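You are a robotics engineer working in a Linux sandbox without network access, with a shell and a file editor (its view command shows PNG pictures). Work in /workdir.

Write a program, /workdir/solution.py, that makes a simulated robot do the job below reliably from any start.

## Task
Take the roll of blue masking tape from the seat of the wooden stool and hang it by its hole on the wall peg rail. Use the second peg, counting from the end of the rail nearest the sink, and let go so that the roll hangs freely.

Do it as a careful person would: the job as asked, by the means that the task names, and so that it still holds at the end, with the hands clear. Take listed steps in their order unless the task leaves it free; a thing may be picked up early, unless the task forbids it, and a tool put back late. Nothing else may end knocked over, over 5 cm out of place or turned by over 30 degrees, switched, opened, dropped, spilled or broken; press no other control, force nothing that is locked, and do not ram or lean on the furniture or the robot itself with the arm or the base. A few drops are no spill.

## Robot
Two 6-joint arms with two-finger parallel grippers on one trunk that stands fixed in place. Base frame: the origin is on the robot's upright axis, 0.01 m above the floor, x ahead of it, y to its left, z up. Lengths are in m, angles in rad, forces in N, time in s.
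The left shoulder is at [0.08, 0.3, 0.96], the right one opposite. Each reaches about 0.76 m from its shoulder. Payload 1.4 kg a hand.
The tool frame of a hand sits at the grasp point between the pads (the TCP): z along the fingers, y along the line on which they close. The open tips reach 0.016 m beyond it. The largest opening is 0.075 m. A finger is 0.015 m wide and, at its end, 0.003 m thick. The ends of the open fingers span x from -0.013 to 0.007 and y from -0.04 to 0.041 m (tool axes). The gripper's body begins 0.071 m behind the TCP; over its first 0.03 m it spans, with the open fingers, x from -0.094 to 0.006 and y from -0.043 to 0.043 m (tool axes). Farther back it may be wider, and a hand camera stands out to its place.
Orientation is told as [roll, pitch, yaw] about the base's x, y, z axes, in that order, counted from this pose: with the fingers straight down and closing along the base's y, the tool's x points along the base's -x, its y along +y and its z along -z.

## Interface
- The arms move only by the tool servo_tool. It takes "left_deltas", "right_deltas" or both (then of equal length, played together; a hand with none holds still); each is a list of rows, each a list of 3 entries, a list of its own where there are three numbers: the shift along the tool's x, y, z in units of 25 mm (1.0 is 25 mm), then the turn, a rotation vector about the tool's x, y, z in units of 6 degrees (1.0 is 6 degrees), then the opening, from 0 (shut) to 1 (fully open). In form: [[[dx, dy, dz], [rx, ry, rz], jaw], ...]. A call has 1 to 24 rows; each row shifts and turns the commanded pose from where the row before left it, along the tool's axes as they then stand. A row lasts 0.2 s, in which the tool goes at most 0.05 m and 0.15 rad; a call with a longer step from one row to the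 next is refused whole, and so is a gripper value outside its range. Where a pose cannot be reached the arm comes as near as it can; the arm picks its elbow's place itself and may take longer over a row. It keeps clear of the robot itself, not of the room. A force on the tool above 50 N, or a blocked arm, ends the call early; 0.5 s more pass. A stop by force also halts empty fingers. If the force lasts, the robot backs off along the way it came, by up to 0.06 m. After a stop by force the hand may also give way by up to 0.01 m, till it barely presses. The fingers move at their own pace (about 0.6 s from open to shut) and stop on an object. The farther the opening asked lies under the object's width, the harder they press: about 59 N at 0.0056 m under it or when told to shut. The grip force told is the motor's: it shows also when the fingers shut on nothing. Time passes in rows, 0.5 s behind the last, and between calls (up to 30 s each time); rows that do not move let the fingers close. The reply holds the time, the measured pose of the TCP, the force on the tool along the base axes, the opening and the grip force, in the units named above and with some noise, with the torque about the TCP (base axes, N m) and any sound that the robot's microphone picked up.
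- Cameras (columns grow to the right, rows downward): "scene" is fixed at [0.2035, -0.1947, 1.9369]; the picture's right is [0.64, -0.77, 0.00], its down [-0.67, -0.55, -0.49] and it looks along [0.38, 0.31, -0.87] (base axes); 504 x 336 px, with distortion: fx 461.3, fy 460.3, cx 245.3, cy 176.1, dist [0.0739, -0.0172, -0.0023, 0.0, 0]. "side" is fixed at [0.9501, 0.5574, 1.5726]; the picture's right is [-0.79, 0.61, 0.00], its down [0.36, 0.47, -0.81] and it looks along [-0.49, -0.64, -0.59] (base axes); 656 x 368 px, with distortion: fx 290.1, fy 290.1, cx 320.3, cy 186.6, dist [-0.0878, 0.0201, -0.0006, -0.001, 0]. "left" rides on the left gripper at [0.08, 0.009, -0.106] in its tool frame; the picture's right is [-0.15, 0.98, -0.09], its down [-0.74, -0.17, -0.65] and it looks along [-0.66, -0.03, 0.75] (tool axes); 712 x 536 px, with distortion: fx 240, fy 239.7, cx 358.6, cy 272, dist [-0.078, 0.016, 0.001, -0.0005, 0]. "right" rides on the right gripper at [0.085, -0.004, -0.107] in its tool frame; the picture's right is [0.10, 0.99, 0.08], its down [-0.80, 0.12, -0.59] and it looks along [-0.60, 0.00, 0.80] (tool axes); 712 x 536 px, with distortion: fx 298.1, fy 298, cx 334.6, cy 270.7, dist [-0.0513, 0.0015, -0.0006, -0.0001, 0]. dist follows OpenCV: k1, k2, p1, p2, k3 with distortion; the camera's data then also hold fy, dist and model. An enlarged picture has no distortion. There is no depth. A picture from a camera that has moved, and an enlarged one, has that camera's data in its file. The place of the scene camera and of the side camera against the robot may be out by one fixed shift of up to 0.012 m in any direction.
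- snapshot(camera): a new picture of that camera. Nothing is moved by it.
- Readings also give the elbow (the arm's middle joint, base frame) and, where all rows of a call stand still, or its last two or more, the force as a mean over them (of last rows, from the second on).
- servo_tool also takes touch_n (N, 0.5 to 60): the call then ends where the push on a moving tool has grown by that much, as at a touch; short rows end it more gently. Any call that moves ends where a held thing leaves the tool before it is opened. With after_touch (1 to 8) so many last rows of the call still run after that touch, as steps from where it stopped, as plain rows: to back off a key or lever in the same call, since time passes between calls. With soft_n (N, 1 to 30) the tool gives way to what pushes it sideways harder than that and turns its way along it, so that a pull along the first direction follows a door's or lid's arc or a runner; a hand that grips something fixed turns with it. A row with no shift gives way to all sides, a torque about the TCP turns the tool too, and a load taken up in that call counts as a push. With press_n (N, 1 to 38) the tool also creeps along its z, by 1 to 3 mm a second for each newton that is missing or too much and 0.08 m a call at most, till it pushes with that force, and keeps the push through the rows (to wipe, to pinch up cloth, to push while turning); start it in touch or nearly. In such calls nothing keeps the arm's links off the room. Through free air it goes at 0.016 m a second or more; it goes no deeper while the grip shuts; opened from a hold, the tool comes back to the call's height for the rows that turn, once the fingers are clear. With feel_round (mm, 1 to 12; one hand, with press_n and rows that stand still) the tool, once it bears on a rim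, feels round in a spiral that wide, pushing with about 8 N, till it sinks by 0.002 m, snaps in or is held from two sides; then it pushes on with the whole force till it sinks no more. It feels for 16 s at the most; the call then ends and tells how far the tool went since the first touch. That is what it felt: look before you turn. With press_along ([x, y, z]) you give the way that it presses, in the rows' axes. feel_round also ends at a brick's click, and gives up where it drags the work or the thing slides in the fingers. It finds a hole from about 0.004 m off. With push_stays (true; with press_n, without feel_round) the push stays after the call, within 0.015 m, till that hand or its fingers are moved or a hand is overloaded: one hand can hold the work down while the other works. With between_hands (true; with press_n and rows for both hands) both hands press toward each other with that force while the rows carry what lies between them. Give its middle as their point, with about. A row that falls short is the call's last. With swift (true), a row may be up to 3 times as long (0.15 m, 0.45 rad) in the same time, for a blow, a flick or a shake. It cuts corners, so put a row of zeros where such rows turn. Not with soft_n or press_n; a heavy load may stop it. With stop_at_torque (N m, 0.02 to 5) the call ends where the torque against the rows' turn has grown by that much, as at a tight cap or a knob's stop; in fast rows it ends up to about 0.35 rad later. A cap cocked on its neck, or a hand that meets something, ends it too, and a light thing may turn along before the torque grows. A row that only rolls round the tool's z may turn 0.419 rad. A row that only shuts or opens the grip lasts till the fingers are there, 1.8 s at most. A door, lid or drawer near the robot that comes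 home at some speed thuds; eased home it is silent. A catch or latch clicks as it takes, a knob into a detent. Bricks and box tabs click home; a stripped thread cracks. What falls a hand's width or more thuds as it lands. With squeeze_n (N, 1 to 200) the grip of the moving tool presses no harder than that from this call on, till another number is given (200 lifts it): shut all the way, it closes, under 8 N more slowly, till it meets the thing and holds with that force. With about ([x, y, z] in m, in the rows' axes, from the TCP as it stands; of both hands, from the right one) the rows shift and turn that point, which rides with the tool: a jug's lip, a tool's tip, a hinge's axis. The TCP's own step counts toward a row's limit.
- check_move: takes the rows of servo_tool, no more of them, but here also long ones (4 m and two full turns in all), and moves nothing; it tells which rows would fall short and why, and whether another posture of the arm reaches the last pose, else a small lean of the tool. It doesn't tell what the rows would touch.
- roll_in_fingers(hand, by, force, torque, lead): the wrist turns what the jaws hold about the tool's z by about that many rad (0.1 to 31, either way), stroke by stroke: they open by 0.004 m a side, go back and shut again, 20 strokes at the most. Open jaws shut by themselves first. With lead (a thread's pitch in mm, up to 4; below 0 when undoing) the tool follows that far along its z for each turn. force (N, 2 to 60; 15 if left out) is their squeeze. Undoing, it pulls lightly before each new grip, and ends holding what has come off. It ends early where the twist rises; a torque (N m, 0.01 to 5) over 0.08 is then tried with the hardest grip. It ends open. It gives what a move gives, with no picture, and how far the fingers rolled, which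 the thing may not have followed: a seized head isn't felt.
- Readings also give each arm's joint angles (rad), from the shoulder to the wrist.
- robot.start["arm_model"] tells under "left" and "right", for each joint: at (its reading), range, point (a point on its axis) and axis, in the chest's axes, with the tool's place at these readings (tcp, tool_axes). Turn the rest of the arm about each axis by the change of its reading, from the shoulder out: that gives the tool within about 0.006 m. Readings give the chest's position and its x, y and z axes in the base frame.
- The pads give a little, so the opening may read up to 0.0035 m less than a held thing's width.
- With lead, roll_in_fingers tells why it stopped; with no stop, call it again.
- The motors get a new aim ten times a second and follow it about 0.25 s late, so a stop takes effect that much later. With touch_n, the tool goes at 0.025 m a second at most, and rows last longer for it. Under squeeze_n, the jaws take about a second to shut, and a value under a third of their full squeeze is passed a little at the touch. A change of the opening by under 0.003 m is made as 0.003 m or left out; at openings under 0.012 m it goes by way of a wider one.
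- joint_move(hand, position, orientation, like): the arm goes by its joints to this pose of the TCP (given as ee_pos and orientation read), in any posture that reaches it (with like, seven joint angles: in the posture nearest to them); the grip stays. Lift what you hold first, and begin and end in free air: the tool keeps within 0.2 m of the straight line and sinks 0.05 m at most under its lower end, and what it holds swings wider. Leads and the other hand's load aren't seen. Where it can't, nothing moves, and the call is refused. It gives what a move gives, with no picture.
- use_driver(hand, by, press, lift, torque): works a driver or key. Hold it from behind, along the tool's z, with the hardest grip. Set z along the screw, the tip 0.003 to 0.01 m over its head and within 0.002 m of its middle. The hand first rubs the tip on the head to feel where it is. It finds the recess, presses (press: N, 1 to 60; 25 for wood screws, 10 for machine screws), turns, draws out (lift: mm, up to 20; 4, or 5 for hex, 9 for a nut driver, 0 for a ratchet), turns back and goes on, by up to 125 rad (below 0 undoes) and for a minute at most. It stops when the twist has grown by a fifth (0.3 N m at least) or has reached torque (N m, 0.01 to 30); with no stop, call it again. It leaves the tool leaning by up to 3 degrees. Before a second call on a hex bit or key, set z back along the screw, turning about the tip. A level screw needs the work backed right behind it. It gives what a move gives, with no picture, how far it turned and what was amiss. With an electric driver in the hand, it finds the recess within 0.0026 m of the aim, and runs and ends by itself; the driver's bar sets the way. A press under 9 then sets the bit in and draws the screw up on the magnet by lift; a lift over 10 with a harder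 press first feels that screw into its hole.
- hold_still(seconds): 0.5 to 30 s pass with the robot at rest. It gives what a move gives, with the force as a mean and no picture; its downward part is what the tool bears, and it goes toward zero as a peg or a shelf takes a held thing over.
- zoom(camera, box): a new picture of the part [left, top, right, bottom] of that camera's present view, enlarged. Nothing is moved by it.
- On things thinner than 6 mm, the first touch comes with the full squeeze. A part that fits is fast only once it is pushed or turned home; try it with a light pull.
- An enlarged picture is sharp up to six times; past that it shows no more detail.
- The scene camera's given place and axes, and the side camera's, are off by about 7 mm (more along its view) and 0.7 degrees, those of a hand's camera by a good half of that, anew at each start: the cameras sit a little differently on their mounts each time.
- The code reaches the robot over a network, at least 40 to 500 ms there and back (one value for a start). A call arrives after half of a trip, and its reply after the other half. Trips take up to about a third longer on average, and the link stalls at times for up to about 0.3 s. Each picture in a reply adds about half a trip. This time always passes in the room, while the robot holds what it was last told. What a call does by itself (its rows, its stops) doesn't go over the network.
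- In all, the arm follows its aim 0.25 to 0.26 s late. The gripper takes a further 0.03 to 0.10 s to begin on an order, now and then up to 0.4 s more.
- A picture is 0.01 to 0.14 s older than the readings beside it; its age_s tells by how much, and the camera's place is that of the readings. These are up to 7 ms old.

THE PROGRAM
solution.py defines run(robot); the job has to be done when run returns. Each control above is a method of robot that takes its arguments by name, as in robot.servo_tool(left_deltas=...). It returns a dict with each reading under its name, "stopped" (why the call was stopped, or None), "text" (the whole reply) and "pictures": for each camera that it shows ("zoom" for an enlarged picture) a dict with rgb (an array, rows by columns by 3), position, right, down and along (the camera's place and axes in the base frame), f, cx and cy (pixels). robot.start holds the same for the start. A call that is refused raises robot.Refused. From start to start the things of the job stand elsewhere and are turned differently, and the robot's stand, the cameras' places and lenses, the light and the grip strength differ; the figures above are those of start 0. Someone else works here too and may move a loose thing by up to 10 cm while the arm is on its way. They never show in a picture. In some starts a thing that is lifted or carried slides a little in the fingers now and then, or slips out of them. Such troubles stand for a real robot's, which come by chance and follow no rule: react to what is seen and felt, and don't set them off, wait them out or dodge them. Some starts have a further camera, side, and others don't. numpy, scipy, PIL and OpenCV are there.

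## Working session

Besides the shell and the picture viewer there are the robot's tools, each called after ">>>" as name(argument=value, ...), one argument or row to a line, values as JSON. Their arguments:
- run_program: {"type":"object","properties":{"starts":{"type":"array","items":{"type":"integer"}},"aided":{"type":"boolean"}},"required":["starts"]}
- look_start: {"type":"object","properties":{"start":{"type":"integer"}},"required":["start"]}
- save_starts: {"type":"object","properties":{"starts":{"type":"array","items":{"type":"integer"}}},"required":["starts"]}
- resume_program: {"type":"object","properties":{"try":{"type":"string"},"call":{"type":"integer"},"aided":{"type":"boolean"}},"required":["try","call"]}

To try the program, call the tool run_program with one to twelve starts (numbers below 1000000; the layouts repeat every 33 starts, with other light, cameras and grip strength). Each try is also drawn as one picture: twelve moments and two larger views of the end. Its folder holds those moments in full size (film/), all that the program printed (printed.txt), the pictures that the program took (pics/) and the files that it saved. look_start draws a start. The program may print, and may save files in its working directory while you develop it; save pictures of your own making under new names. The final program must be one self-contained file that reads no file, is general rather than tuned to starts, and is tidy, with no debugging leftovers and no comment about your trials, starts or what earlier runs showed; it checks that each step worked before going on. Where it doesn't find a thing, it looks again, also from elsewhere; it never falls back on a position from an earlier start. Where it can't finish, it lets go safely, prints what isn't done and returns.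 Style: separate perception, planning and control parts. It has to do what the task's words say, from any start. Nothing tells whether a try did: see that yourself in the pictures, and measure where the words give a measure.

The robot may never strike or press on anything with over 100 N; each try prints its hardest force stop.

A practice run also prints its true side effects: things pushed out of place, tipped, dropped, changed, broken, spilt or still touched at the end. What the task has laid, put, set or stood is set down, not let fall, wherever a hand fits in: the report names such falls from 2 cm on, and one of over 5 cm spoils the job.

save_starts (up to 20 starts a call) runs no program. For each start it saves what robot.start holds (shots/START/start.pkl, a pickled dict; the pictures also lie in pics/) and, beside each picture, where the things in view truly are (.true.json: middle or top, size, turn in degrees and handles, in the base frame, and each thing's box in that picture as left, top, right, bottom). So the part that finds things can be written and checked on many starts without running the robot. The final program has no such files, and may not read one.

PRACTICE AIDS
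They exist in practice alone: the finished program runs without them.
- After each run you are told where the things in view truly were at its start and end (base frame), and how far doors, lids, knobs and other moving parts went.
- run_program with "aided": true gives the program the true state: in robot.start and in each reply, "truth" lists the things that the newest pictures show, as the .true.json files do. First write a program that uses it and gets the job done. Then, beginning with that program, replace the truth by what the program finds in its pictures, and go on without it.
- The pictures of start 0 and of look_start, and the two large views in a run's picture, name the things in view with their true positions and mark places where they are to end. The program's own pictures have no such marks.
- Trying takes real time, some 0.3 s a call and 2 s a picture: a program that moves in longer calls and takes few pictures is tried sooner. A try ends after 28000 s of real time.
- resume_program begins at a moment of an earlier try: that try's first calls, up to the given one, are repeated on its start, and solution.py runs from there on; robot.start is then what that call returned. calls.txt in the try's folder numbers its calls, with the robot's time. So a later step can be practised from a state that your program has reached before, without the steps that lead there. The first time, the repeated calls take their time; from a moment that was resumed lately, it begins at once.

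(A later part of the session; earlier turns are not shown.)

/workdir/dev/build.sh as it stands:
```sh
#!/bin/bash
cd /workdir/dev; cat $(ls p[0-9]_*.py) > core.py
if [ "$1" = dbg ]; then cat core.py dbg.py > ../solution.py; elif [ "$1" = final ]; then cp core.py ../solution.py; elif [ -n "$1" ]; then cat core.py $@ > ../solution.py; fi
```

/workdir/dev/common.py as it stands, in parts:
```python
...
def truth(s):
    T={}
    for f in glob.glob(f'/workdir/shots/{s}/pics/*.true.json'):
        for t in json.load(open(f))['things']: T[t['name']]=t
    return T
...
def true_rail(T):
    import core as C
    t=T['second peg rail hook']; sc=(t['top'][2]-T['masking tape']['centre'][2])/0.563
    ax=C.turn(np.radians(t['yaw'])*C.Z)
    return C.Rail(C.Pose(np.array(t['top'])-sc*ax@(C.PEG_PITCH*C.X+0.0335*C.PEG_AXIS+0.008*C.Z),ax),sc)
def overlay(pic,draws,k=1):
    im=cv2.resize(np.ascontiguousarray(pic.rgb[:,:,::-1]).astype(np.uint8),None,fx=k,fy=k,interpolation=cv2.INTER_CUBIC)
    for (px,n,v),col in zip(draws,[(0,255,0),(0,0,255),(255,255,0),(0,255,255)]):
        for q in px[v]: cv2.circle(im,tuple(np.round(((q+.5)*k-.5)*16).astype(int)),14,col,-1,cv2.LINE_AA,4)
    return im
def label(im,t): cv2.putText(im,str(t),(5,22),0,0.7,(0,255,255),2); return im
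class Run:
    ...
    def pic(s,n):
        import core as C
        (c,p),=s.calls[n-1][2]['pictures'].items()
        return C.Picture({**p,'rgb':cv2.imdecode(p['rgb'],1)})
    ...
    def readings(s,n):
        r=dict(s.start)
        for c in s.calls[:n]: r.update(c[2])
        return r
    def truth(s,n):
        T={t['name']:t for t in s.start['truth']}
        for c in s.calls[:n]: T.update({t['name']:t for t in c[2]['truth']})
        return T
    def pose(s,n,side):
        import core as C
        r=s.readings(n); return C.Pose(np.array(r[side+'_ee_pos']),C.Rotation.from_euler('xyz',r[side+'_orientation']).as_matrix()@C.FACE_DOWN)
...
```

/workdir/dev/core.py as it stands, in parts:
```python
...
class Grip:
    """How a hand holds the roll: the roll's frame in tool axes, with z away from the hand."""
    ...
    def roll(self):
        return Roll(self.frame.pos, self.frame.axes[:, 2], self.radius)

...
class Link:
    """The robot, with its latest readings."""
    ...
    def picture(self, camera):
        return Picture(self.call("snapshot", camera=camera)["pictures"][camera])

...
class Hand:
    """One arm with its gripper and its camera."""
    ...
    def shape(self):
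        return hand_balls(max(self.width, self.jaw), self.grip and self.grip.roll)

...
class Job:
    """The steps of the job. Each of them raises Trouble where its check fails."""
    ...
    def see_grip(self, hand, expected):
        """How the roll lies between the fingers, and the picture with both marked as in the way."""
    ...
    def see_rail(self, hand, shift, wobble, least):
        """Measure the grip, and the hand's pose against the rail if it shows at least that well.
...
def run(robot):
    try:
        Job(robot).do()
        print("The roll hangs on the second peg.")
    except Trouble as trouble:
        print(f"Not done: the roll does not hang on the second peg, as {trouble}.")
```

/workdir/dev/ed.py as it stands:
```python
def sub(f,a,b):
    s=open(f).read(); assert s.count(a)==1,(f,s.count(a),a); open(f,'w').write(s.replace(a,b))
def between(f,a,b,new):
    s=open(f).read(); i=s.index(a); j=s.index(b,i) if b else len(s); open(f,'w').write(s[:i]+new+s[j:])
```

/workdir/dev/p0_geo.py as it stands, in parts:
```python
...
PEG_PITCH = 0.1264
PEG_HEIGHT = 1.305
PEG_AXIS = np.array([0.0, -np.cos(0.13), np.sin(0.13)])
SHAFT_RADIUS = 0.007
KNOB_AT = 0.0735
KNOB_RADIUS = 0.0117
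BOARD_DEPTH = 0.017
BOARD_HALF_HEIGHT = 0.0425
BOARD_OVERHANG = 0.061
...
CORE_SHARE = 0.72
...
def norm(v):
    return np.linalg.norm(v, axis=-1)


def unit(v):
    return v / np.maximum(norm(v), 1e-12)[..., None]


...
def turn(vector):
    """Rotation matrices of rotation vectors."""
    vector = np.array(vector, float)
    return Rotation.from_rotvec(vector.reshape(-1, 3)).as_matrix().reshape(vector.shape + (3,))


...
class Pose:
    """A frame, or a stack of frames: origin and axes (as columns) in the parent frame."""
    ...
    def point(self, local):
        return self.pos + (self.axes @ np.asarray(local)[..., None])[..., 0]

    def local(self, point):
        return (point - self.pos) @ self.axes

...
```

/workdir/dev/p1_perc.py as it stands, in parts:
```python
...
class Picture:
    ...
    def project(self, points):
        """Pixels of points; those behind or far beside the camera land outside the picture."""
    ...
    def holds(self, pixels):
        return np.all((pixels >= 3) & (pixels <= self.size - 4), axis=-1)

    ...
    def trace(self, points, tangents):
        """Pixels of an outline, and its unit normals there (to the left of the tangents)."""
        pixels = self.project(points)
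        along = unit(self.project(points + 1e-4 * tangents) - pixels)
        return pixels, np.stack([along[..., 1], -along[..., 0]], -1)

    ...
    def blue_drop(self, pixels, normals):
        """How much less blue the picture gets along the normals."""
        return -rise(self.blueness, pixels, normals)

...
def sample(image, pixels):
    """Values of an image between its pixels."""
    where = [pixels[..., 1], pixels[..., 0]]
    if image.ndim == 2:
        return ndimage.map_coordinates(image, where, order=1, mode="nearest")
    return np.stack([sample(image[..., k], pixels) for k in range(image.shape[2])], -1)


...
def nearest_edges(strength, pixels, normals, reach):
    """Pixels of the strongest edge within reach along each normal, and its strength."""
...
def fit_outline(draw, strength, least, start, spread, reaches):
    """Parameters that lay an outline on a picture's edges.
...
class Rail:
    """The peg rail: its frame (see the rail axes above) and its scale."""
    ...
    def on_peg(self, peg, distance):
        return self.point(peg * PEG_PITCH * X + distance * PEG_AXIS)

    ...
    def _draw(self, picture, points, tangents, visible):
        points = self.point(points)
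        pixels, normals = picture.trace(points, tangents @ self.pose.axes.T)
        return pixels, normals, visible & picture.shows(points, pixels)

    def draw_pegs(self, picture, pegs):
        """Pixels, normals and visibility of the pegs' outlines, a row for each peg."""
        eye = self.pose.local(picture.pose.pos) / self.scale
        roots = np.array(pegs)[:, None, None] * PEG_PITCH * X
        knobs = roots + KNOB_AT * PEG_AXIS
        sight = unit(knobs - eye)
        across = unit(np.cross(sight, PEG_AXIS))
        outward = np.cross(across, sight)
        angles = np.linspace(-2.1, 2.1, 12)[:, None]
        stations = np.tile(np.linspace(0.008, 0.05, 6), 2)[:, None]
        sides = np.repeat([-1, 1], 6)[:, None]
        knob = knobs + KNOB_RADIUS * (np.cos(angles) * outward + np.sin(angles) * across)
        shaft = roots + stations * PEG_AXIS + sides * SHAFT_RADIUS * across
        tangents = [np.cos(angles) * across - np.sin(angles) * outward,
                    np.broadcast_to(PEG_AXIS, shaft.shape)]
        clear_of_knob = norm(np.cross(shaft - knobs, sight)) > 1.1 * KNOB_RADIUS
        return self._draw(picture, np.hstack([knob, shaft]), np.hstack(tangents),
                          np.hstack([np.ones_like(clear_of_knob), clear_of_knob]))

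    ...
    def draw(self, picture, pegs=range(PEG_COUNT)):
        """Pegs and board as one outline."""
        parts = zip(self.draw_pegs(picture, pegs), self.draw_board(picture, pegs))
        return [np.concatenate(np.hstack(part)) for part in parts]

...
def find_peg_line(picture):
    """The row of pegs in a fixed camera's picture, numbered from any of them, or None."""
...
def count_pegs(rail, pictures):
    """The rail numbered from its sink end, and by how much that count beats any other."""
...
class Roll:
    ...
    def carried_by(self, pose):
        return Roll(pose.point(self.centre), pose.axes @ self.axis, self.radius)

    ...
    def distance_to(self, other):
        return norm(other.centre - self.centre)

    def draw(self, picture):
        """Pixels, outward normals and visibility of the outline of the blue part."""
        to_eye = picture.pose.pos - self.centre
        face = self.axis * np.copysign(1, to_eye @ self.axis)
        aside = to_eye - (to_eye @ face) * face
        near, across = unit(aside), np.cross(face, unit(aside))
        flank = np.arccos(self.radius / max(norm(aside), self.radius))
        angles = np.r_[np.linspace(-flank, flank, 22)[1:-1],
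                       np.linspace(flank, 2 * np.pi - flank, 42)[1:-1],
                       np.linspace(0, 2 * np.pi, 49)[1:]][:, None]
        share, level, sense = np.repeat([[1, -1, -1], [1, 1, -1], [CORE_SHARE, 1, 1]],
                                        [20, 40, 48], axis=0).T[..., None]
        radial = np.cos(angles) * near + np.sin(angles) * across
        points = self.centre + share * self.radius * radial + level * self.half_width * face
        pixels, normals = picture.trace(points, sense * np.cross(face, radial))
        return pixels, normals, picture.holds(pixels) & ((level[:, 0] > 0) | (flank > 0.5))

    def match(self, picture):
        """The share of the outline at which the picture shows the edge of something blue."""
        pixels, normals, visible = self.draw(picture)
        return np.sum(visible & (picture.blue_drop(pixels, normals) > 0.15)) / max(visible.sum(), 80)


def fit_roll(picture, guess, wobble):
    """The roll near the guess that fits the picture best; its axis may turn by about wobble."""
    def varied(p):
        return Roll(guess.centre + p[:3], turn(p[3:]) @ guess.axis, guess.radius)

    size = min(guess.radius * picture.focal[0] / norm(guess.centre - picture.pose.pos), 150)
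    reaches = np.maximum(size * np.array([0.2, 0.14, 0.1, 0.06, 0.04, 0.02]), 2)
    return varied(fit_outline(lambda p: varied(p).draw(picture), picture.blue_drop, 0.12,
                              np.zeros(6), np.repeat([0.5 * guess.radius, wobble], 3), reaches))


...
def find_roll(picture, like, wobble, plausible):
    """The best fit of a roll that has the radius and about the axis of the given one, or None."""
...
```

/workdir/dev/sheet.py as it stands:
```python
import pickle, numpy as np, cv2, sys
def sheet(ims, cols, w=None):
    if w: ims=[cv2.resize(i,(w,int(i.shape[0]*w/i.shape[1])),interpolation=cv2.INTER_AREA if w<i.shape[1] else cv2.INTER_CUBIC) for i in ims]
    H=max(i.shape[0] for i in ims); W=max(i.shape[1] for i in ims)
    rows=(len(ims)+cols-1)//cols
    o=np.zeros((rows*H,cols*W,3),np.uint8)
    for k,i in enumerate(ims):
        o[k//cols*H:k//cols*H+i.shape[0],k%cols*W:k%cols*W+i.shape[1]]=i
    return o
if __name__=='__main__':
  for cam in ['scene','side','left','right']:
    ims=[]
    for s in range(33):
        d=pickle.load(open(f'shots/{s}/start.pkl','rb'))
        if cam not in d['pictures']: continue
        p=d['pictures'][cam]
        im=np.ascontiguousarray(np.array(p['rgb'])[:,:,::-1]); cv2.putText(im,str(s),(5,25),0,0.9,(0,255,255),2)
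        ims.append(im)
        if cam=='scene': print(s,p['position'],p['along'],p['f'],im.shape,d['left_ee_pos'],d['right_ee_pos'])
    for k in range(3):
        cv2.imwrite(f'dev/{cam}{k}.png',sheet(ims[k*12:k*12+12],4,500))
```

```bash
cd /workdir/dev && for d in $(ls -dv ../runs/013_*); do echo $(basename $d) $(grep by_roll $d/log.txt | head -7 | sed -E 's/.*seen err (\[[^]]*\]).*/\1/; s/ +/ /g'); done
```

```text
013_start1 [ 2 -2 -4] [-15 -2 3] [-15 -11 28] [-19 -13 34] [-19 -10 25] [ 1 -2 1]
013_start5 [-1 -2 0] [ 0 0 -1] [ 0 0 -3] [-1 1 -2] [ 0 2 -3] [ 0 1 -1]
013_start6 [-1 -3 0] [ 0 -4 3] [-1 -2 1] [-1 -2 0] [ 0 -1 0] [0 0 0] [ 0 -1 0]
013_start11 [ 1 -4 2] [ 0 -3 2] [ 3 -4 8] [ 0 -2 1] [ 0 -2 1]
013_start15 [-19 -14 20] [-3 -6 10] [-3 -6 11] [-3 -5 7] [-3 -5 8] [-2 -5 6]
013_start19 [ 3 -6 6] [ 0 -3 -1] [ 2 -3 2] [0 0 0] [ 0 -1 0] [ 2 -2 1]
013_start26 [ 2 -2 4] [ 2 -2 3] [ 2 -3 5] [ 2 -3 5] [ 2 -3 4]
013_start27 [ 1 -3 0] [ 0 -3 1] [ 0 -3 2] [ 0 -2 1] [ 0 0 -1] [ 0 -1 1]
013_start28 [-2 -3 -1] [ 1 -4 1] [ 1 -4 2] [ 0 -1 0] [ 0 0 -2] [ 0 -1 -2]
013_start29 [ 0 -5 4] [ 0 -5 3] [ 0 -4 2] [ 1 -4 4] [ 0 -3 2]
013_start30 [ 3 -6 18] [ 2 -1 2] [2 0 1] [1 0 1] [ 1 0 -1] [1 0 0]
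013_start32 [ 1 -3 4] [ 3 -3 10] [ 3 -3 9] [ 2 -3 5] [-4 -9 22] [-4 -9 17] [-2 -3 -3]
```

```bash
cd /workdir/dev && cat >> common.py <<'E'
class FakeRobot:
    Refused=Exception
    def __init__(s,run): s.run=run; s.start=run.start; s.n=0
    def __getattr__(s,name):
        def f(**k):
            c=s.run.calls[s.n]; s.n+=1; assert c[0]==name,(c[0],name)
            return {**c[2],'pictures':{k:{**p,'rgb':cv2.imdecode(p['rgb'],1)} for k,p in c[2]['pictures'].items()}}
        return f
def looks(name):
    """yield (job, hand, mark, run) set to the state before each see_rail"""
    import core as C
    r=Run(name); fr=FakeRobot(r); job=C.Job.__new__(C.Job); job.link=C.Link(fr); job.rail_camera='scene'; hands={}
    for kind,*m in r.d['marks']:
        if kind!='see': continue
        m=m[0]; s=m['side']
        if s not in hands: job.link.readings=dict(r.start); hands[s]=C.Hand(job.link,s)
        h=hands[s]; job.link.readings=r.readings(m['n']-1); fr.n=m['n']-1; h.arm.error=m['error']
        job.rail=C.Rail(C.Pose(*m['rail'][0]),m['rail'][1]); job.radius=m['grip'][1]; h.grip=C.Grip(C.Pose(*m['grip'][0]),m['grip'][1])
        tr=true_rail(r.truth(0)); m['true']=tr.pose.axes.T@(np.array(r.truth(m['n']+1)['masking tape']['centre'])-tr.on_peg(1,0))
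        m['err']=lambda p,m=m,job=job:(1000*(job.rail.pose.axes.T@(p-job.rail.on_peg(1,0))-m['true'])).round().astype(int)
        yield job,h,m,r
E
cat > v_see.py <<'E'
from common import *; from core import *; import sys
ims=[]
for a in sys.argv[1:]:
    name,ks=a.split(':')
    for k,(job,h,m,r) in enumerate(looks(name)):
        if str(k) not in ks.split(','): continue
        h.arm.error=m['after']; g,pic=job.see_grip(h,h.grip); like=g.roll.carried_by(h.pose); far=r.pic(m['n']+1)
        seen=find_roll(far,like,0.15,lambda r:True)
        ims.append(label(overlay(pic,[job.rail.draw(pic),like.draw(pic)]),f'{name} {k}'))
        ims.append(label(overlay(far,[job.rail.draw(far)]+([seen.draw(far)] if seen else [])),f'{far.size} {seen and round(seen.match(far),2)}'))
cv2.imwrite('a.png',sheet(ims,4,500))
E
OMP_NUM_THREADS=1 python v_see.py 013_start1:1,3 013_start32:3,5 013_start15:0 013_start26:5
```

```text
(no output)
```

View /workdir/dev/a.png

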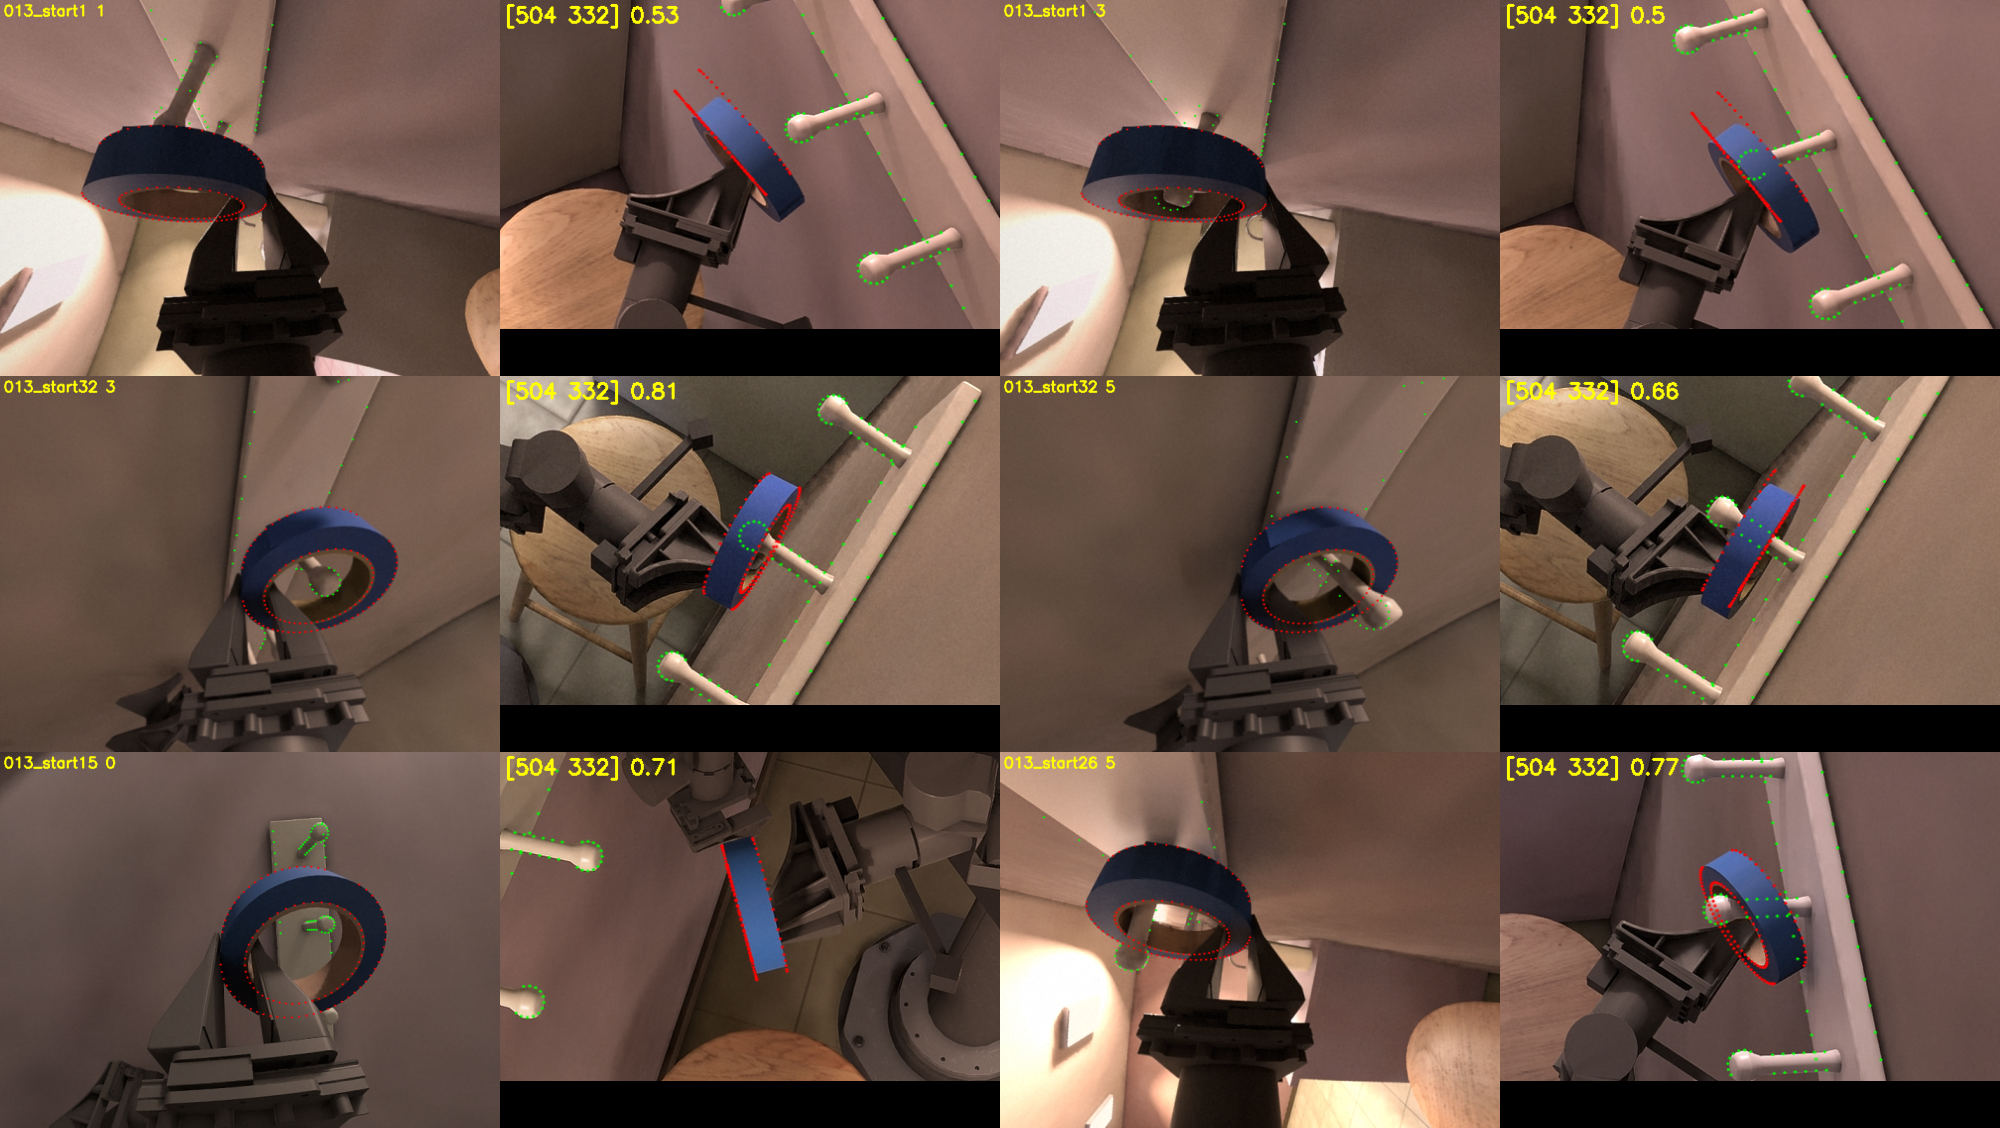

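```bash
cd /workdir/dev && cat > x_board.py <<'E'
from common import *; from core import *; import sys,core
ims=[]
for s in (1,5,6,11,15,19,26,27,28,29,30,32):
    job,h,m,r=list(looks(f'013_start{s}'))[2]
    far=r.pic(m['n']+1); rail=job.rail
    # rectified strip of the board's face plane (y=0), averaged along x
    xs=np.linspace(0.0,0.26,330); zs=np.linspace(0.12,-0.09,420)
    P=np.stack(np.broadcast_arrays(xs[None],0,zs[:,None]),-1)
    im=sample(far.rgb,far.project(rail.point(P)))[:,:,::-1].clip(0,255).astype(np.uint8).copy()
    eye=rail.pose.local(far.pose.pos)/rail.scale
    back=BOARD_HALF_HEIGHT+BOARD_DEPTH*(eye[2]-BOARD_HALF_HEIGHT)/(BOARD_DEPTH-eye[1])
    for z in (0,BOARD_HALF_HEIGHT,-BOARD_HALF_HEIGHT,back): y=int((0.12-z)/0.21*419); im[y,::8]=(0,255,0)
    ims.append(label(im,f'{s} {rail.scale:.2f} {-eye[2]/eye[1]:.1f}'))
cv2.imwrite('a.png',sheet(ims,6,330))
E
OMP_NUM_THREADS=1 python x_board.py
```

```text
(no output)
```

View /workdir/dev/a.png

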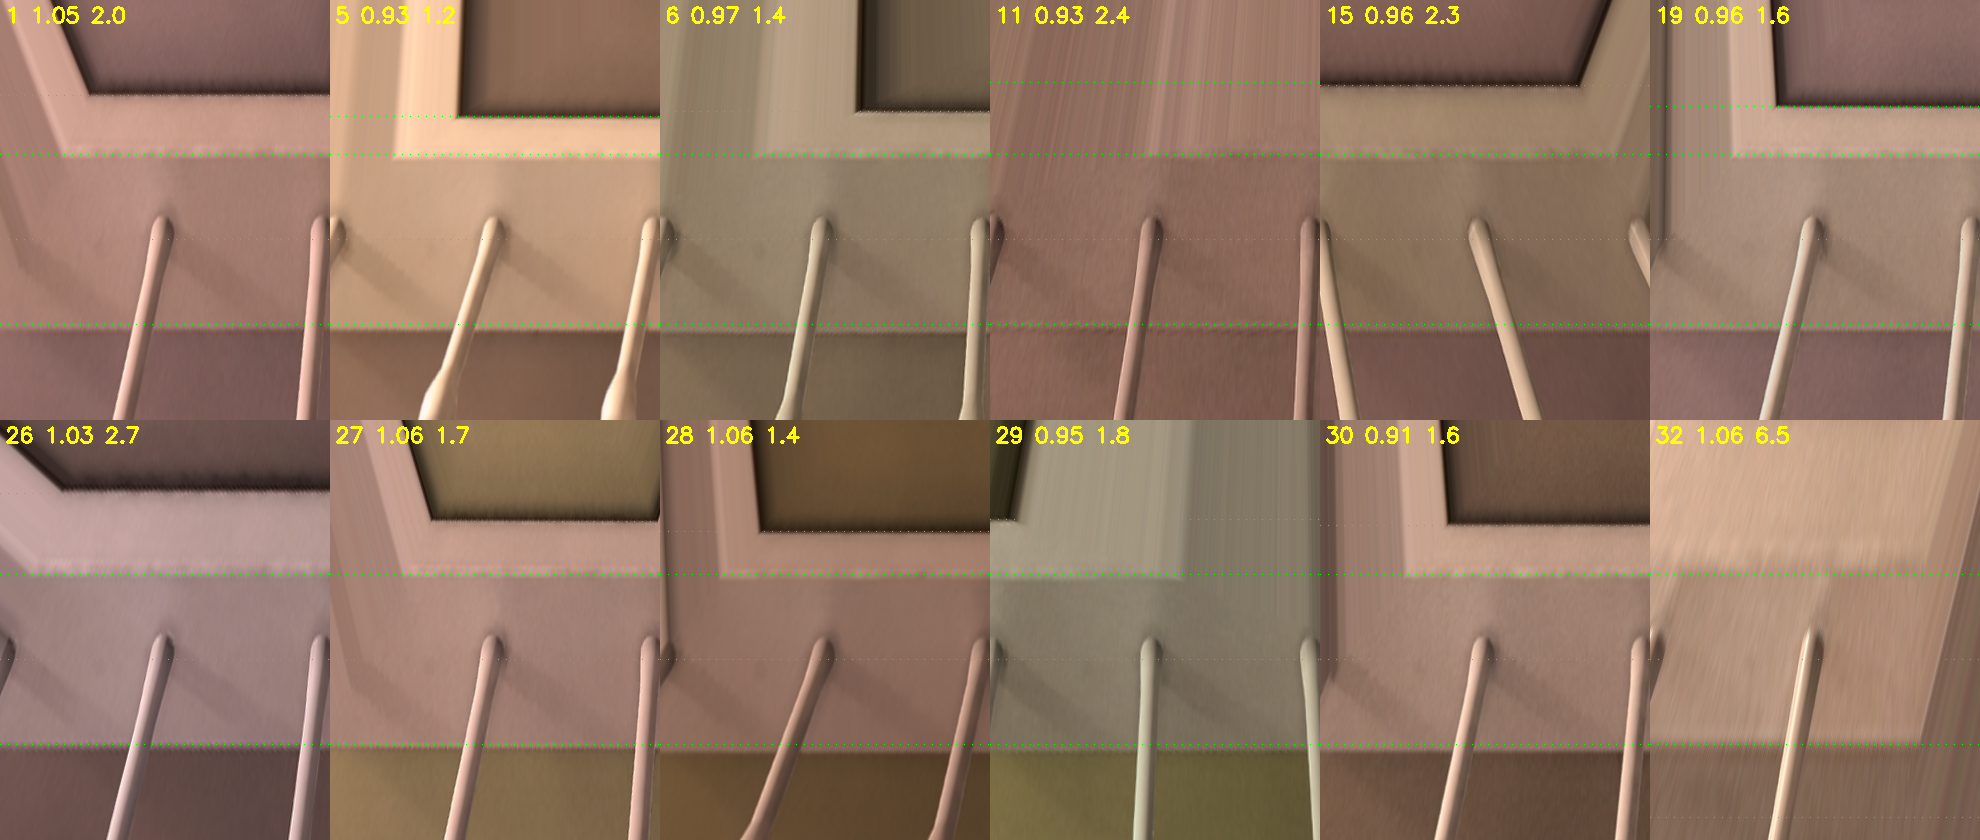

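```bash
cd /workdir/dev && python - <<'E'
from ed import *
between('p1_perc.py','''    def draw(self, picture):
        """Pixels, outward normals and visibility of the outline of the blue part."""''','def fit_roll(','''    def draw(self, picture):
        """Pixels, outward normals and visibility of the outline of the blue part.

        It consists of the far rim, the near rim, the core and the two straight sides.
        """
        to_eye = picture.pose.pos - self.centre
        face = self.axis * np.copysign(1, to_eye @ self.axis)
        aside = to_eye - (to_eye @ face) * face
        near, across = unit(aside), np.cross(face, unit(aside))
        flank = np.arccos(self.radius / max(norm(aside), self.radius))
        shows_face, shows_side = unit(to_eye) @ face > 0.2, flank > 0.5
        sides = np.repeat([-1, 1], 8)
        parts = [(np.linspace(-flank, flank, 22)[1:-1], 1, -1, -1, 0, shows_side),
                 (np.linspace(flank, 2 * np.pi - flank, 42)[1:-1], 1, 1, -1, 0, True),
                 (np.linspace(0, 2 * np.pi, 49)[1:], CORE_SHARE, 1, 1, 0, shows_face),
                 (sides * flank, 1, np.tile(np.linspace(-0.7, 0.7, 8), 2), 0, -sides, shows_side)]
        angle, share, level, round_rim, along_axis, visible = np.hstack(
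            [np.broadcast_arrays(*part) for part in parts])[..., None]
        radial = np.cos(angle) * near + np.sin(angle) * across
        points = self.centre + share * self.radius * radial + level * self.half_width * face
        tangents = round_rim * np.cross(face, radial) + along_axis * face
        pixels, normals = picture.trace(points, tangents)
        return pixels, normals, picture.holds(pixels) & (visible[:, 0] > 0)

    def match(self, picture):
        """The share of the outline at which the picture shows the edge of something blue."""
        pixels, normals, visible = self.draw(picture)
        edged = visible & (picture.blue_drop(pixels, normals) > 0.15)
        return edged.sum() / max(visible.sum(), 80)


''')
E
./build.sh; cat > t_far.py <<'E'
from common import *; from core import *; import sys
for d in sorted(glob.glob('/workdir/runs/'+sys.argv[1]+'_*')):
    name=d.split('/')[-1]; out=[]
    for k,(job,h,m,r) in enumerate(looks(name)):
        if k>7: break
        like=h.grip.roll.carried_by(h.pose); far=r.pic(m['n']+1)
        seen=find_roll(far,like,0.15,lambda r:r.distance_to(like)<0.1)
        out.append(f"{m['err'](seen.centre)}{seen.match(far):.2f}" if seen else 'none')
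    print(name,' '.join(' '.join(out).split()))
E
OMP_NUM_THREADS=1 python t_far.py 013
```

```text
013_start1 [ 3 -3 4]0.78 [0 1 4]0.76 [0 2 3]0.78 [0 4 5]0.69 [0 4 6]0.68 [ 2 -2 3]0.78
013_start11 none [ 2 -5 6]0.86 [ 2 -4 5]0.85 [ 2 -4 7]0.85 [ 2 -4 7]0.84 [ 2 -3 7]0.83
013_start15 [-4 -6 9]0.95 [-3 -6 9]0.87 [-3 -6 9]0.88 [-3 -5 7]0.87 [-3 -5 7]0.80 [-1 -5 5]0.79
013_start19 [ 4 -7 9]0.86 [ 3 -5 6]0.90 [ 3 -5 6]0.89 [ 3 -3 6]0.88 [ 2 -4 5]0.86 [ 3 -3 3]0.86
013_start26 [ 2 -2 7]1.00 [ 3 -3 8]0.90 [ 3 -3 8]0.84 [ 1 -2 4]0.90 [ 2 -3 5]0.83 [ 2 -3 5]0.80
013_start27 [ 1 -4 1]0.88 [ 0 -3 1]0.89 [ 0 -3 2]0.89 [ 1 -3 2]0.89 [ 1 -1 2]0.89 [ 0 -2 1]0.88
013_start28 [ 1 -6 4]0.88 [ 2 -5 3]0.90 [ 2 -5 3]0.90 [ 1 -3 2]0.90 [ 2 -3 2]0.86 [ 2 -3 2]0.82
013_start29 [ 0 -8 9]0.79 [ 0 -6 7]0.86 [ 0 -6 7]0.86 [ 0 -5 5]0.87 [ 1 -5 6]0.86 [ 1 -4 5]0.86
013_start30 [ 8 -8 16]0.93 [ 2 -2 5]0.88 [ 2 -2 4]0.88 [ 2 -1 3]0.88 [ 1 -1 2]0.86 [ 2 -2 3]0.85
013_start32 [ 1 -2 6]1.00 [ 1 -3 7]0.95 [ 2 -3 7]1.00 [ 4 -9 11]0.78 [ 2 -7 5]0.89 [ 2 -7 4]0.85 [-2 -3 -2]0.99 [ 2 -2 8]1.00
013_start5 [ 0 -3 4]0.78 [ 1 -2 2]0.83 [ 1 -1 1]0.82 [1 0 0]0.82 [1 0 0]0.82 [1 0 1]0.84
013_start6 [-1 -3 0]0.84 [-1 -3 2]0.85 [ 0 -3 3]0.89 [ 0 -3 3]0.88 [ 0 -2 2]0.88 [ 1 -1 2]0.88 [ 0 -2 2]0.88
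```

```bash
cd /workdir/dev && cat > ba2.py <<'E'
from common import *; from core import *; import sys,core
names='top bottom depth tilt knob_at knob_r r_root r_neck'.split()
S0=np.array([0.0425,-0.0425,0.017,0.13*0.07,0.0735,0.0117,0.007,0.007])
def draw(S,rail,pic,pegs):
    top,bot,dep,tilt,kat,kr,r0,r1=S; tilt/=0.07; ax=np.array([0,-np.cos(tilt),np.sin(tilt)])
    eye=rail.pose.local(pic.pose.pos)/rail.scale; roots=np.array(pegs)[:,None,None]*PEG_PITCH*X; knobs=roots+kat*ax
    sight=unit(knobs-eye); across=unit(np.cross(sight,ax)); outward=np.cross(across,sight)
    an=np.linspace(-2.1,2.1,12)[:,None]; st=np.tile(np.linspace(0.008,0.05,6),2)[:,None]; sides=np.repeat([-1,1],6)[:,None]
    knob=knobs+kr*(np.cos(an)*outward+np.sin(an)*across); shaft=roots+st*ax+sides*(r0+(r1-r0)*(st-0.008)/0.042)*across
    clear=norm(np.cross(shaft-knobs,sight))>1.1*kr
    al=np.array(pegs)[:,None,None]+np.tile(np.linspace(-.4,.4,6),2)[:,None]; z=np.where(sides>0,top,bot)
    board=al*PEG_PITCH*X+z*Z+(sides*(eye[2]-z)>0)*dep*Y; front=al*PEG_PITCH*X+z*Z
    one=np.ones_like(clear); fv=one&(sides*(eye[2]-z)>0.2)[:,0]
    return rail._draw(pic,np.hstack([knob,shaft,board,front]),np.hstack([np.cos(an)*across-np.sin(an)*outward,np.broadcast_to(ax,shaft.shape)]+[np.broadcast_to(X,shaft.shape)]*2),np.hstack([one,clear,one,fv]))
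V=[]
for d in sorted(glob.glob('/workdir/runs/013_*')):
    for k,(job,h,m,r) in enumerate(looks(d.split('/')[-1])):
        if k>5: break
        h.arm.error=m['after']; g,pic=job.see_grip(h,h.grip); c=h.pose.point(g.frame.pos); e=m['err'](c)
        if k in(1,5): V.append(dict(pic=r.pic(m['n']+1),rail=job.rail,piv=job.rail.on_peg(1,0),sp=np.repeat([.004,.01],3),p=np.zeros(6),kind='far',off=np.zeros(3)))
        if norm(e)<7: V.append(dict(pic=pic,rail=job.rail,piv=c,sp=np.repeat([.002,.03],3),p=np.zeros(6),kind='hand',off=job.rail.pose.axes@(e-[0,-2.5,1])/1000))
def moved(v,p):
    R=turn(p[3:]); P=v['rail'].pose; return Rail(Pose(v['piv']+R@(P.pos-v['piv'])+p[:3]+v['off'],R@P.axes),v['rail'].scale)
for kinds in (('hand',),('far',),('hand','far')):
  S=S0.copy()
  for v in V: v['p']=np.zeros(6)
  for reach in (10,8,7,6,5,4,3):
    A=np.eye(8)*0.1; b=-0.1*(S-S0)/1e-3; res=[]; keep=[]
    for v in V:
        if v['kind'] not in kinds: continue
        f=lambda S,p:[x.reshape(-1,*x.shape[2:]) for x in draw(S,moved(v,p),v['pic'],range(6))]
        v['p']=fit_outline(lambda p:f(S,p),v['pic'].contrast,2.0,v['p'],v['sp'],(reach,))
        px,n,vis=f(S,v['p']); ed,val=nearest_edges(v['pic'].contrast,px,n,reach); use=vis&(val>2.5); gaps=np.sum((ed-px)*n,-1)[use]
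        Js=np.stack([np.sum((f(S+d*1e-5,v['p'])[0]-px)*n,-1)[use]*100 for d in np.eye(8)],-1)
        Jp=np.stack([np.sum((f(S,v['p']+d*1e-3)[0]-px)*n,-1)[use]*1e3 for d in np.diag(v['sp'])],-1)
        w=1/(1+(gaps/(0.3*reach))**2); K=np.linalg.inv(Jp.T*w@Jp+4*np.eye(6)); B=Js.T*w@Jp
        A+=Js.T*w@Js-B@K@B.T; b+=Js.T*w@gaps-B@K@(Jp.T*w@gaps-4*v['p']/v['sp']); res+=list(abs(gaps))
    S=S+1.5e-3*np.linalg.solve(A,b)
  print(kinds,dict(zip(names,(S*1000).round(1).tolist())),'tilt',round(S[3]/0.07,3),np.median(res).round(2),len(res))
E
time OMP_NUM_THREADS=1 python ba2.py
```

```text
('hand',) {'top': 39.5, 'bottom': -50.4, 'depth': 15.5, 'tilt': 8.3, 'knob_at': 73.9, 'knob_r': 11.7, 'r_root': 6.7, 'r_neck': 6.7} tilt 0.119 0.33 2786
('far',) {'top': 40.1, 'bottom': -46.9, 'depth': 17.8, 'tilt': 8.2, 'knob_at': 73.4, 'knob_r': 11.9, 'r_root': 7.2, 'r_neck': 7.0} tilt 0.117 0.33 2406
('hand', 'far') {'top': 39.8, 'bottom': -49.7, 'depth': 17.5, 'tilt': 8.4, 'knob_at': 74.0, 'knob_r': 11.8, 'r_root': 7.2, 'r_neck': 6.8} tilt 0.12 0.33 5176
real	0m38.578s
user	0m36.606s
sys	0m1.893s
```

```bash
cd /workdir/dev && grep -n "BOARD_" p*.py && cat t_rail.py t_roll.py
```

```text
p0_geo.py:31:BOARD_DEPTH = 0.017
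p0_geo.py:32:BOARD_HALF_HEIGHT = 0.0425
p0_geo.py:33:BOARD_OVERHANG = 0.061
p1_perc.py:194:        points = (along * PEG_PITCH * X + sides * BOARD_HALF_HEIGHT * Z
p1_perc.py:195:                  + (sides * eye[2] > BOARD_HALF_HEIGHT) * BOARD_DEPTH * Y)
p1_perc.py:211:        points = np.linspace(-0.85, 0.85, 12)[:, None] * BOARD_HALF_HEIGHT * Z - BOARD_OVERHANG * X
p3_plan.py:149:        board = box_distance(local, [-BOARD_OVERHANG, 0, -BOARD_HALF_HEIGHT],
p3_plan.py:150:                             [PEG_COUNT * PEG_PITCH, 1, BOARD_HALF_HEIGHT])
p3_plan.py:151:        return self.rail.scale * np.minimum(board, BOARD_DEPTH - local[..., 1])
from common import *; from core import *; import time,sys
from multiprocessing import Pool
def one(s):
    d=load(s); tr=true_rail(truth(s)); p=Picture(d['pictures']['scene']); t=time.time()
    r=find_peg_line(p)
    if r is None: return s,None
    r,m=count_pegs(r,[p])
    e=tr.pose.axes.T@(r.on_peg(1,0.0335)-tr.on_peg(1,0.0335))
    return s,np.r_[e*1000,np.degrees(tr.pose.step_to(r.pose)[5]),100*(r.scale/tr.scale-1),m,time.time()-t],r.evidence(p,range(-2,7))
if __name__=='__main__':
    np.set_printoptions(precision=2)
    E=[]
    for o in Pool(2).map(one,starts()):
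        if o[1] is None: print(o); continue
        if len(sys.argv)>1 or o[1][5]<0.1 or np.abs(o[1][:3]).max()>30: print(*o)
        if np.abs(o[1][:3]).max()<50: E.append(o[1])
    print(len(E),np.mean(E,0),np.std(E,0),np.abs(E).max(0))
from common import *; from core import *; import time,sys
from multiprocessing import Pool
def one(s):
    d=load(s); T=truth(s); tr=true_rail(T); p=Picture(d['pictures'][sys.argv[1]]); t=time.time()
    r=find_roll(p,Roll(np.array([0,0,0.75]),Z,ROLL_RADIUS*tr.scale),0.01 if sys.argv[1] in('scene','side') else 0.1,lambda r:0.5<r.centre[2]<1.0)
    if r is None: return s,None
    e=r.centre-T['masking tape']['centre']
    return s,np.r_[e*1000,r.match(p),np.degrees(r.axis[:2]),time.time()-t]
if __name__=='__main__':
    np.set_printoptions(precision=2)
    E=[]
    for o in Pool(2).map(one,starts()):
        if o[1] is None: print(o[0],end=' '); continue
        if len(sys.argv)>2 or np.abs(o[1][:3]).max()>50: print(*o)
        if np.abs(o[1][:3]).max()<80: E.append(o[1])
    print('\n',len(E),np.mean(E,0),np.std(E,0),np.min(E,0),np.max(E,0),sep='\n')
```

```bash
cd /workdir/dev && python - <<'E'
from ed import *
sub('p0_geo.py','BOARD_DEPTH = 0.017\nBOARD_HALF_HEIGHT = 0.0425\n','BOARD_DEPTH = 0.0175\nBOARD_BOTTOM, BOARD_TOP = -0.05, 0.04\n')
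sub('p0_geo.py','-np.cos(0.13), np.sin(0.13)','-np.cos(0.12), np.sin(0.12)')
sub('p0_geo.py','KNOB_AT = 0.0735\nKNOB_RADIUS = 0.0117','KNOB_AT = 0.074\nKNOB_RADIUS = 0.0118')
sub('p1_perc.py','''        sides = np.repeat([-1, 1], 6)[:, None]
        along = np.array(pegs)[:, None, None] + np.tile(np.linspace(-0.4, 0.4, 6), 2)[:, None]
        points = (along * PEG_PITCH * X + sides * BOARD_HALF_HEIGHT * Z
                  + (sides * eye[2] > BOARD_HALF_HEIGHT) * BOARD_DEPTH * Y)
''','''        heights = np.repeat([BOARD_BOTTOM, BOARD_TOP], 6)[:, None]
        along = np.array(pegs)[:, None, None] + np.tile(np.linspace(-0.4, 0.4, 6), 2)[:, None]
        points = along * PEG_PITCH * X + heights * Z + (eye[2] / heights > 1) * BOARD_DEPTH * Y
''')
sub('p1_perc.py','np.linspace(-0.85, 0.85, 12)[:, None] * BOARD_HALF_HEIGHT * Z - BOARD_OVERHANG * X','np.linspace(BOARD_BOTTOM, BOARD_TOP, 14)[1:-1, None] * Z - BOARD_OVERHANG * X')
sub('p3_plan.py','-BOARD_HALF_HEIGHT]','BOARD_BOTTOM]'); sub('p3_plan.py',' BOARD_HALF_HEIGHT]',' BOARD_TOP]')
E
./build.sh; export OMP_NUM_THREADS=1; time python t_rail.py; python t_roll.py scene
cat > t_see.py <<'E'
from common import *; from core import *; import sys,core,time
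from multiprocessing import Pool
LAST=[0]
old=core.locate_by_rail
def spy(*a):
    r=old(*a); LAST[0]=r[1]; return r
core.locate_by_rail=spy
def one(name):
    out=[]; err=None; E=[]
    for k,(job,h,m,r) in enumerate(looks(name)):
        if k>6: break
        if k==0: p=r.pic(1); rail=count_pegs(find_peg_line(p),[p])[0]
        job.rail=rail
        if err is not None and norm(m['error'])>0: h.arm.error=err
        job.see_rail(h,*m['args']); err=h.arm.error; e=m['err'](h.pose.point(h.grip.frame.pos)); E.append(np.r_[e,LAST[0]])
        out.append(f"{e}{LAST[0]:.2f}")
    return name+' '+' '.join(' '.join(out).split()),E
if __name__=='__main__':
    A=[]
    for s,E in Pool(2).imap(one,[d.split('/')[-1] for a in sys.argv[1:] for d in sorted(glob.glob('/workdir/runs/'+a+'*'))]): print(s); A+=E
    print(np.mean(A,0),np.std(A,0),np.abs(A).max(0))
E
time python t_see.py 013
```

```text
17 [-11.18  17.25  -0.61   1.09  -0.79   0.03   2.19] [ 0.   -0.01  0.56  0.47  0.58  0.63  0.02  0.    0.  ]
20 [-9.96 10.13  2.58  0.16  0.7   0.    2.79] [0.   0.   0.43 0.5  0.56 0.5  0.   0.   0.  ]
24 [-13.37  -0.21  -1.79   0.2   -0.31   0.05   1.3 ] [0.   0.   0.43 0.59 0.56 0.63 0.49 0.   0.  ]
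27 [-11.72  12.82  -0.64   0.18   0.06   0.     1.78] [0.   0.   0.5  0.61 0.57 0.44 0.   0.   0.  ]
34 [ 8.46 22.02  4.76 -0.5   0.57  0.08  1.83] [ 0.   -0.01  0.52  0.57  0.58  0.32  0.    0.    0.  ]
55 [-0.26 14.4   0.02  0.09  0.43  0.    1.79] [0.   0.   0.43 0.51 0.5  0.02 0.   0.   0.  ]
64 [-10.75   4.23 -11.64  -1.15  -0.66   0.06   1.22] [ 0.   -0.06  0.5   0.65  0.67  0.68  0.53  0.    0.  ]
53 [-2.71  6.83  0.61  0.05  0.    0.57  1.94] [7.67 5.84 5.76 0.57 0.52 0.35 0.41] [22.08 22.02 12.91  1.55  1.13  1.24  2.79]


53
[ 3.74 -0.99 -1.77  0.99 -0.03 -0.01  0.16]
[ 9.34  8.67 13.39  0.04  0.03  0.03  0.03]
[-23.27 -25.61 -47.37   0.81  -0.08  -0.06   0.13]
[21.82 14.08 25.13  1.    0.05  0.07  0.24]
013_start1 [ 2 -4 -1]1.52 [-1 -2 1]0.53 [-1 1 0]0.48 [ 1 -3 1]0.40 [ 2 -4 1]0.38 [ 2 -3 1]0.35
013_start11 [-4 -5 -1]0.91 [-1 -4 0]0.68 [-1 -4 0]0.60 [-1 -2 0]0.63 [-1 -2 1]0.51 [-1 -2 1]0.50
013_start15 [ 0 -5 -1]0.81 [-1 -4 1]0.60 [ 0 -4 1]0.58 [-1 -4 1]0.51 [-1 -3 1]0.61 [ 0 -3 1]0.53
013_start19 [ 1 -6 0]0.51 [ 0 -5 0]0.50 [ 1 -4 1]0.49 [ 0 -2 2]0.66 [ 0 -2 2]0.48 [ 1 -2 1]0.57
013_start26 [ 1 -2 1]1.41 [ 1 -2 0]0.51 [ 0 -2 0]0.55 [ 0 -2 1]0.42 [ 1 -3 2]0.33 [ 1 -3 1]0.39
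013_start27 [ 1 -5 1]1.31 [-1 -4 -1]0.62 [-1 -4 0]0.64 [ 0 -4 1]0.45 [ 1 -3 1]0.40 [ 1 -3 1]0.36
013_start28 [-3 -5 -1]3.37 [ 0 -5 0]0.31 [ 0 -5 0]0.34 [-1 -4 1]0.47 [ 0 -4 1]0.46 [-1 -4 0]0.41
013_start29 [ 0 -7 0]1.33 [ 0 -4 0]0.78 [ 0 -4 0]0.72 [ 0 -3 0]0.80 [ 1 -3 1]0.83 [ 0 -3 0]0.92
013_start30 [ 0 -3 0]2.23 [ 0 -2 3]0.65 [ 0 -2 0]0.58 [ 0 -1 1]0.64 [ 0 -2 2]0.75 [-1 -2 2]0.64
013_start32 [-2 -3 -1]3.58 [-1 -4 0]0.59 [ 0 -4 -1]0.55 [-1 -7 -1]0.41 [ 0 -6 0]0.42 [ 0 -5 0]0.46 [-2 -3 0]3.42
013_start5 [ 0 -4 0]0.80 [ 0 -2 1]0.56 [ 0 -3 0]0.49 [-1 -2 1]0.64 [ 0 -1 0]0.64 [ 0 -1 1]0.55
013_start6 [ 4 -13 23]0.45 [-1 -4 0]0.94 [-1 -4 2]0.34 [-1 -3 1]0.35 [-1 -2 1]0.54 [ 0 -2 1]0.48 [-1 -3 1]0.50
[-0.1622 -3.4324  0.8243  0.7389] [1.1274 1.7864 2.728  0.6357] [ 4.    13.    23.     3.579]
real	0m52.919s
user	1m42.697s
sys	0m0.299s

real	2m31.488s
user	4m51.646s
sys	0m1.050s
```

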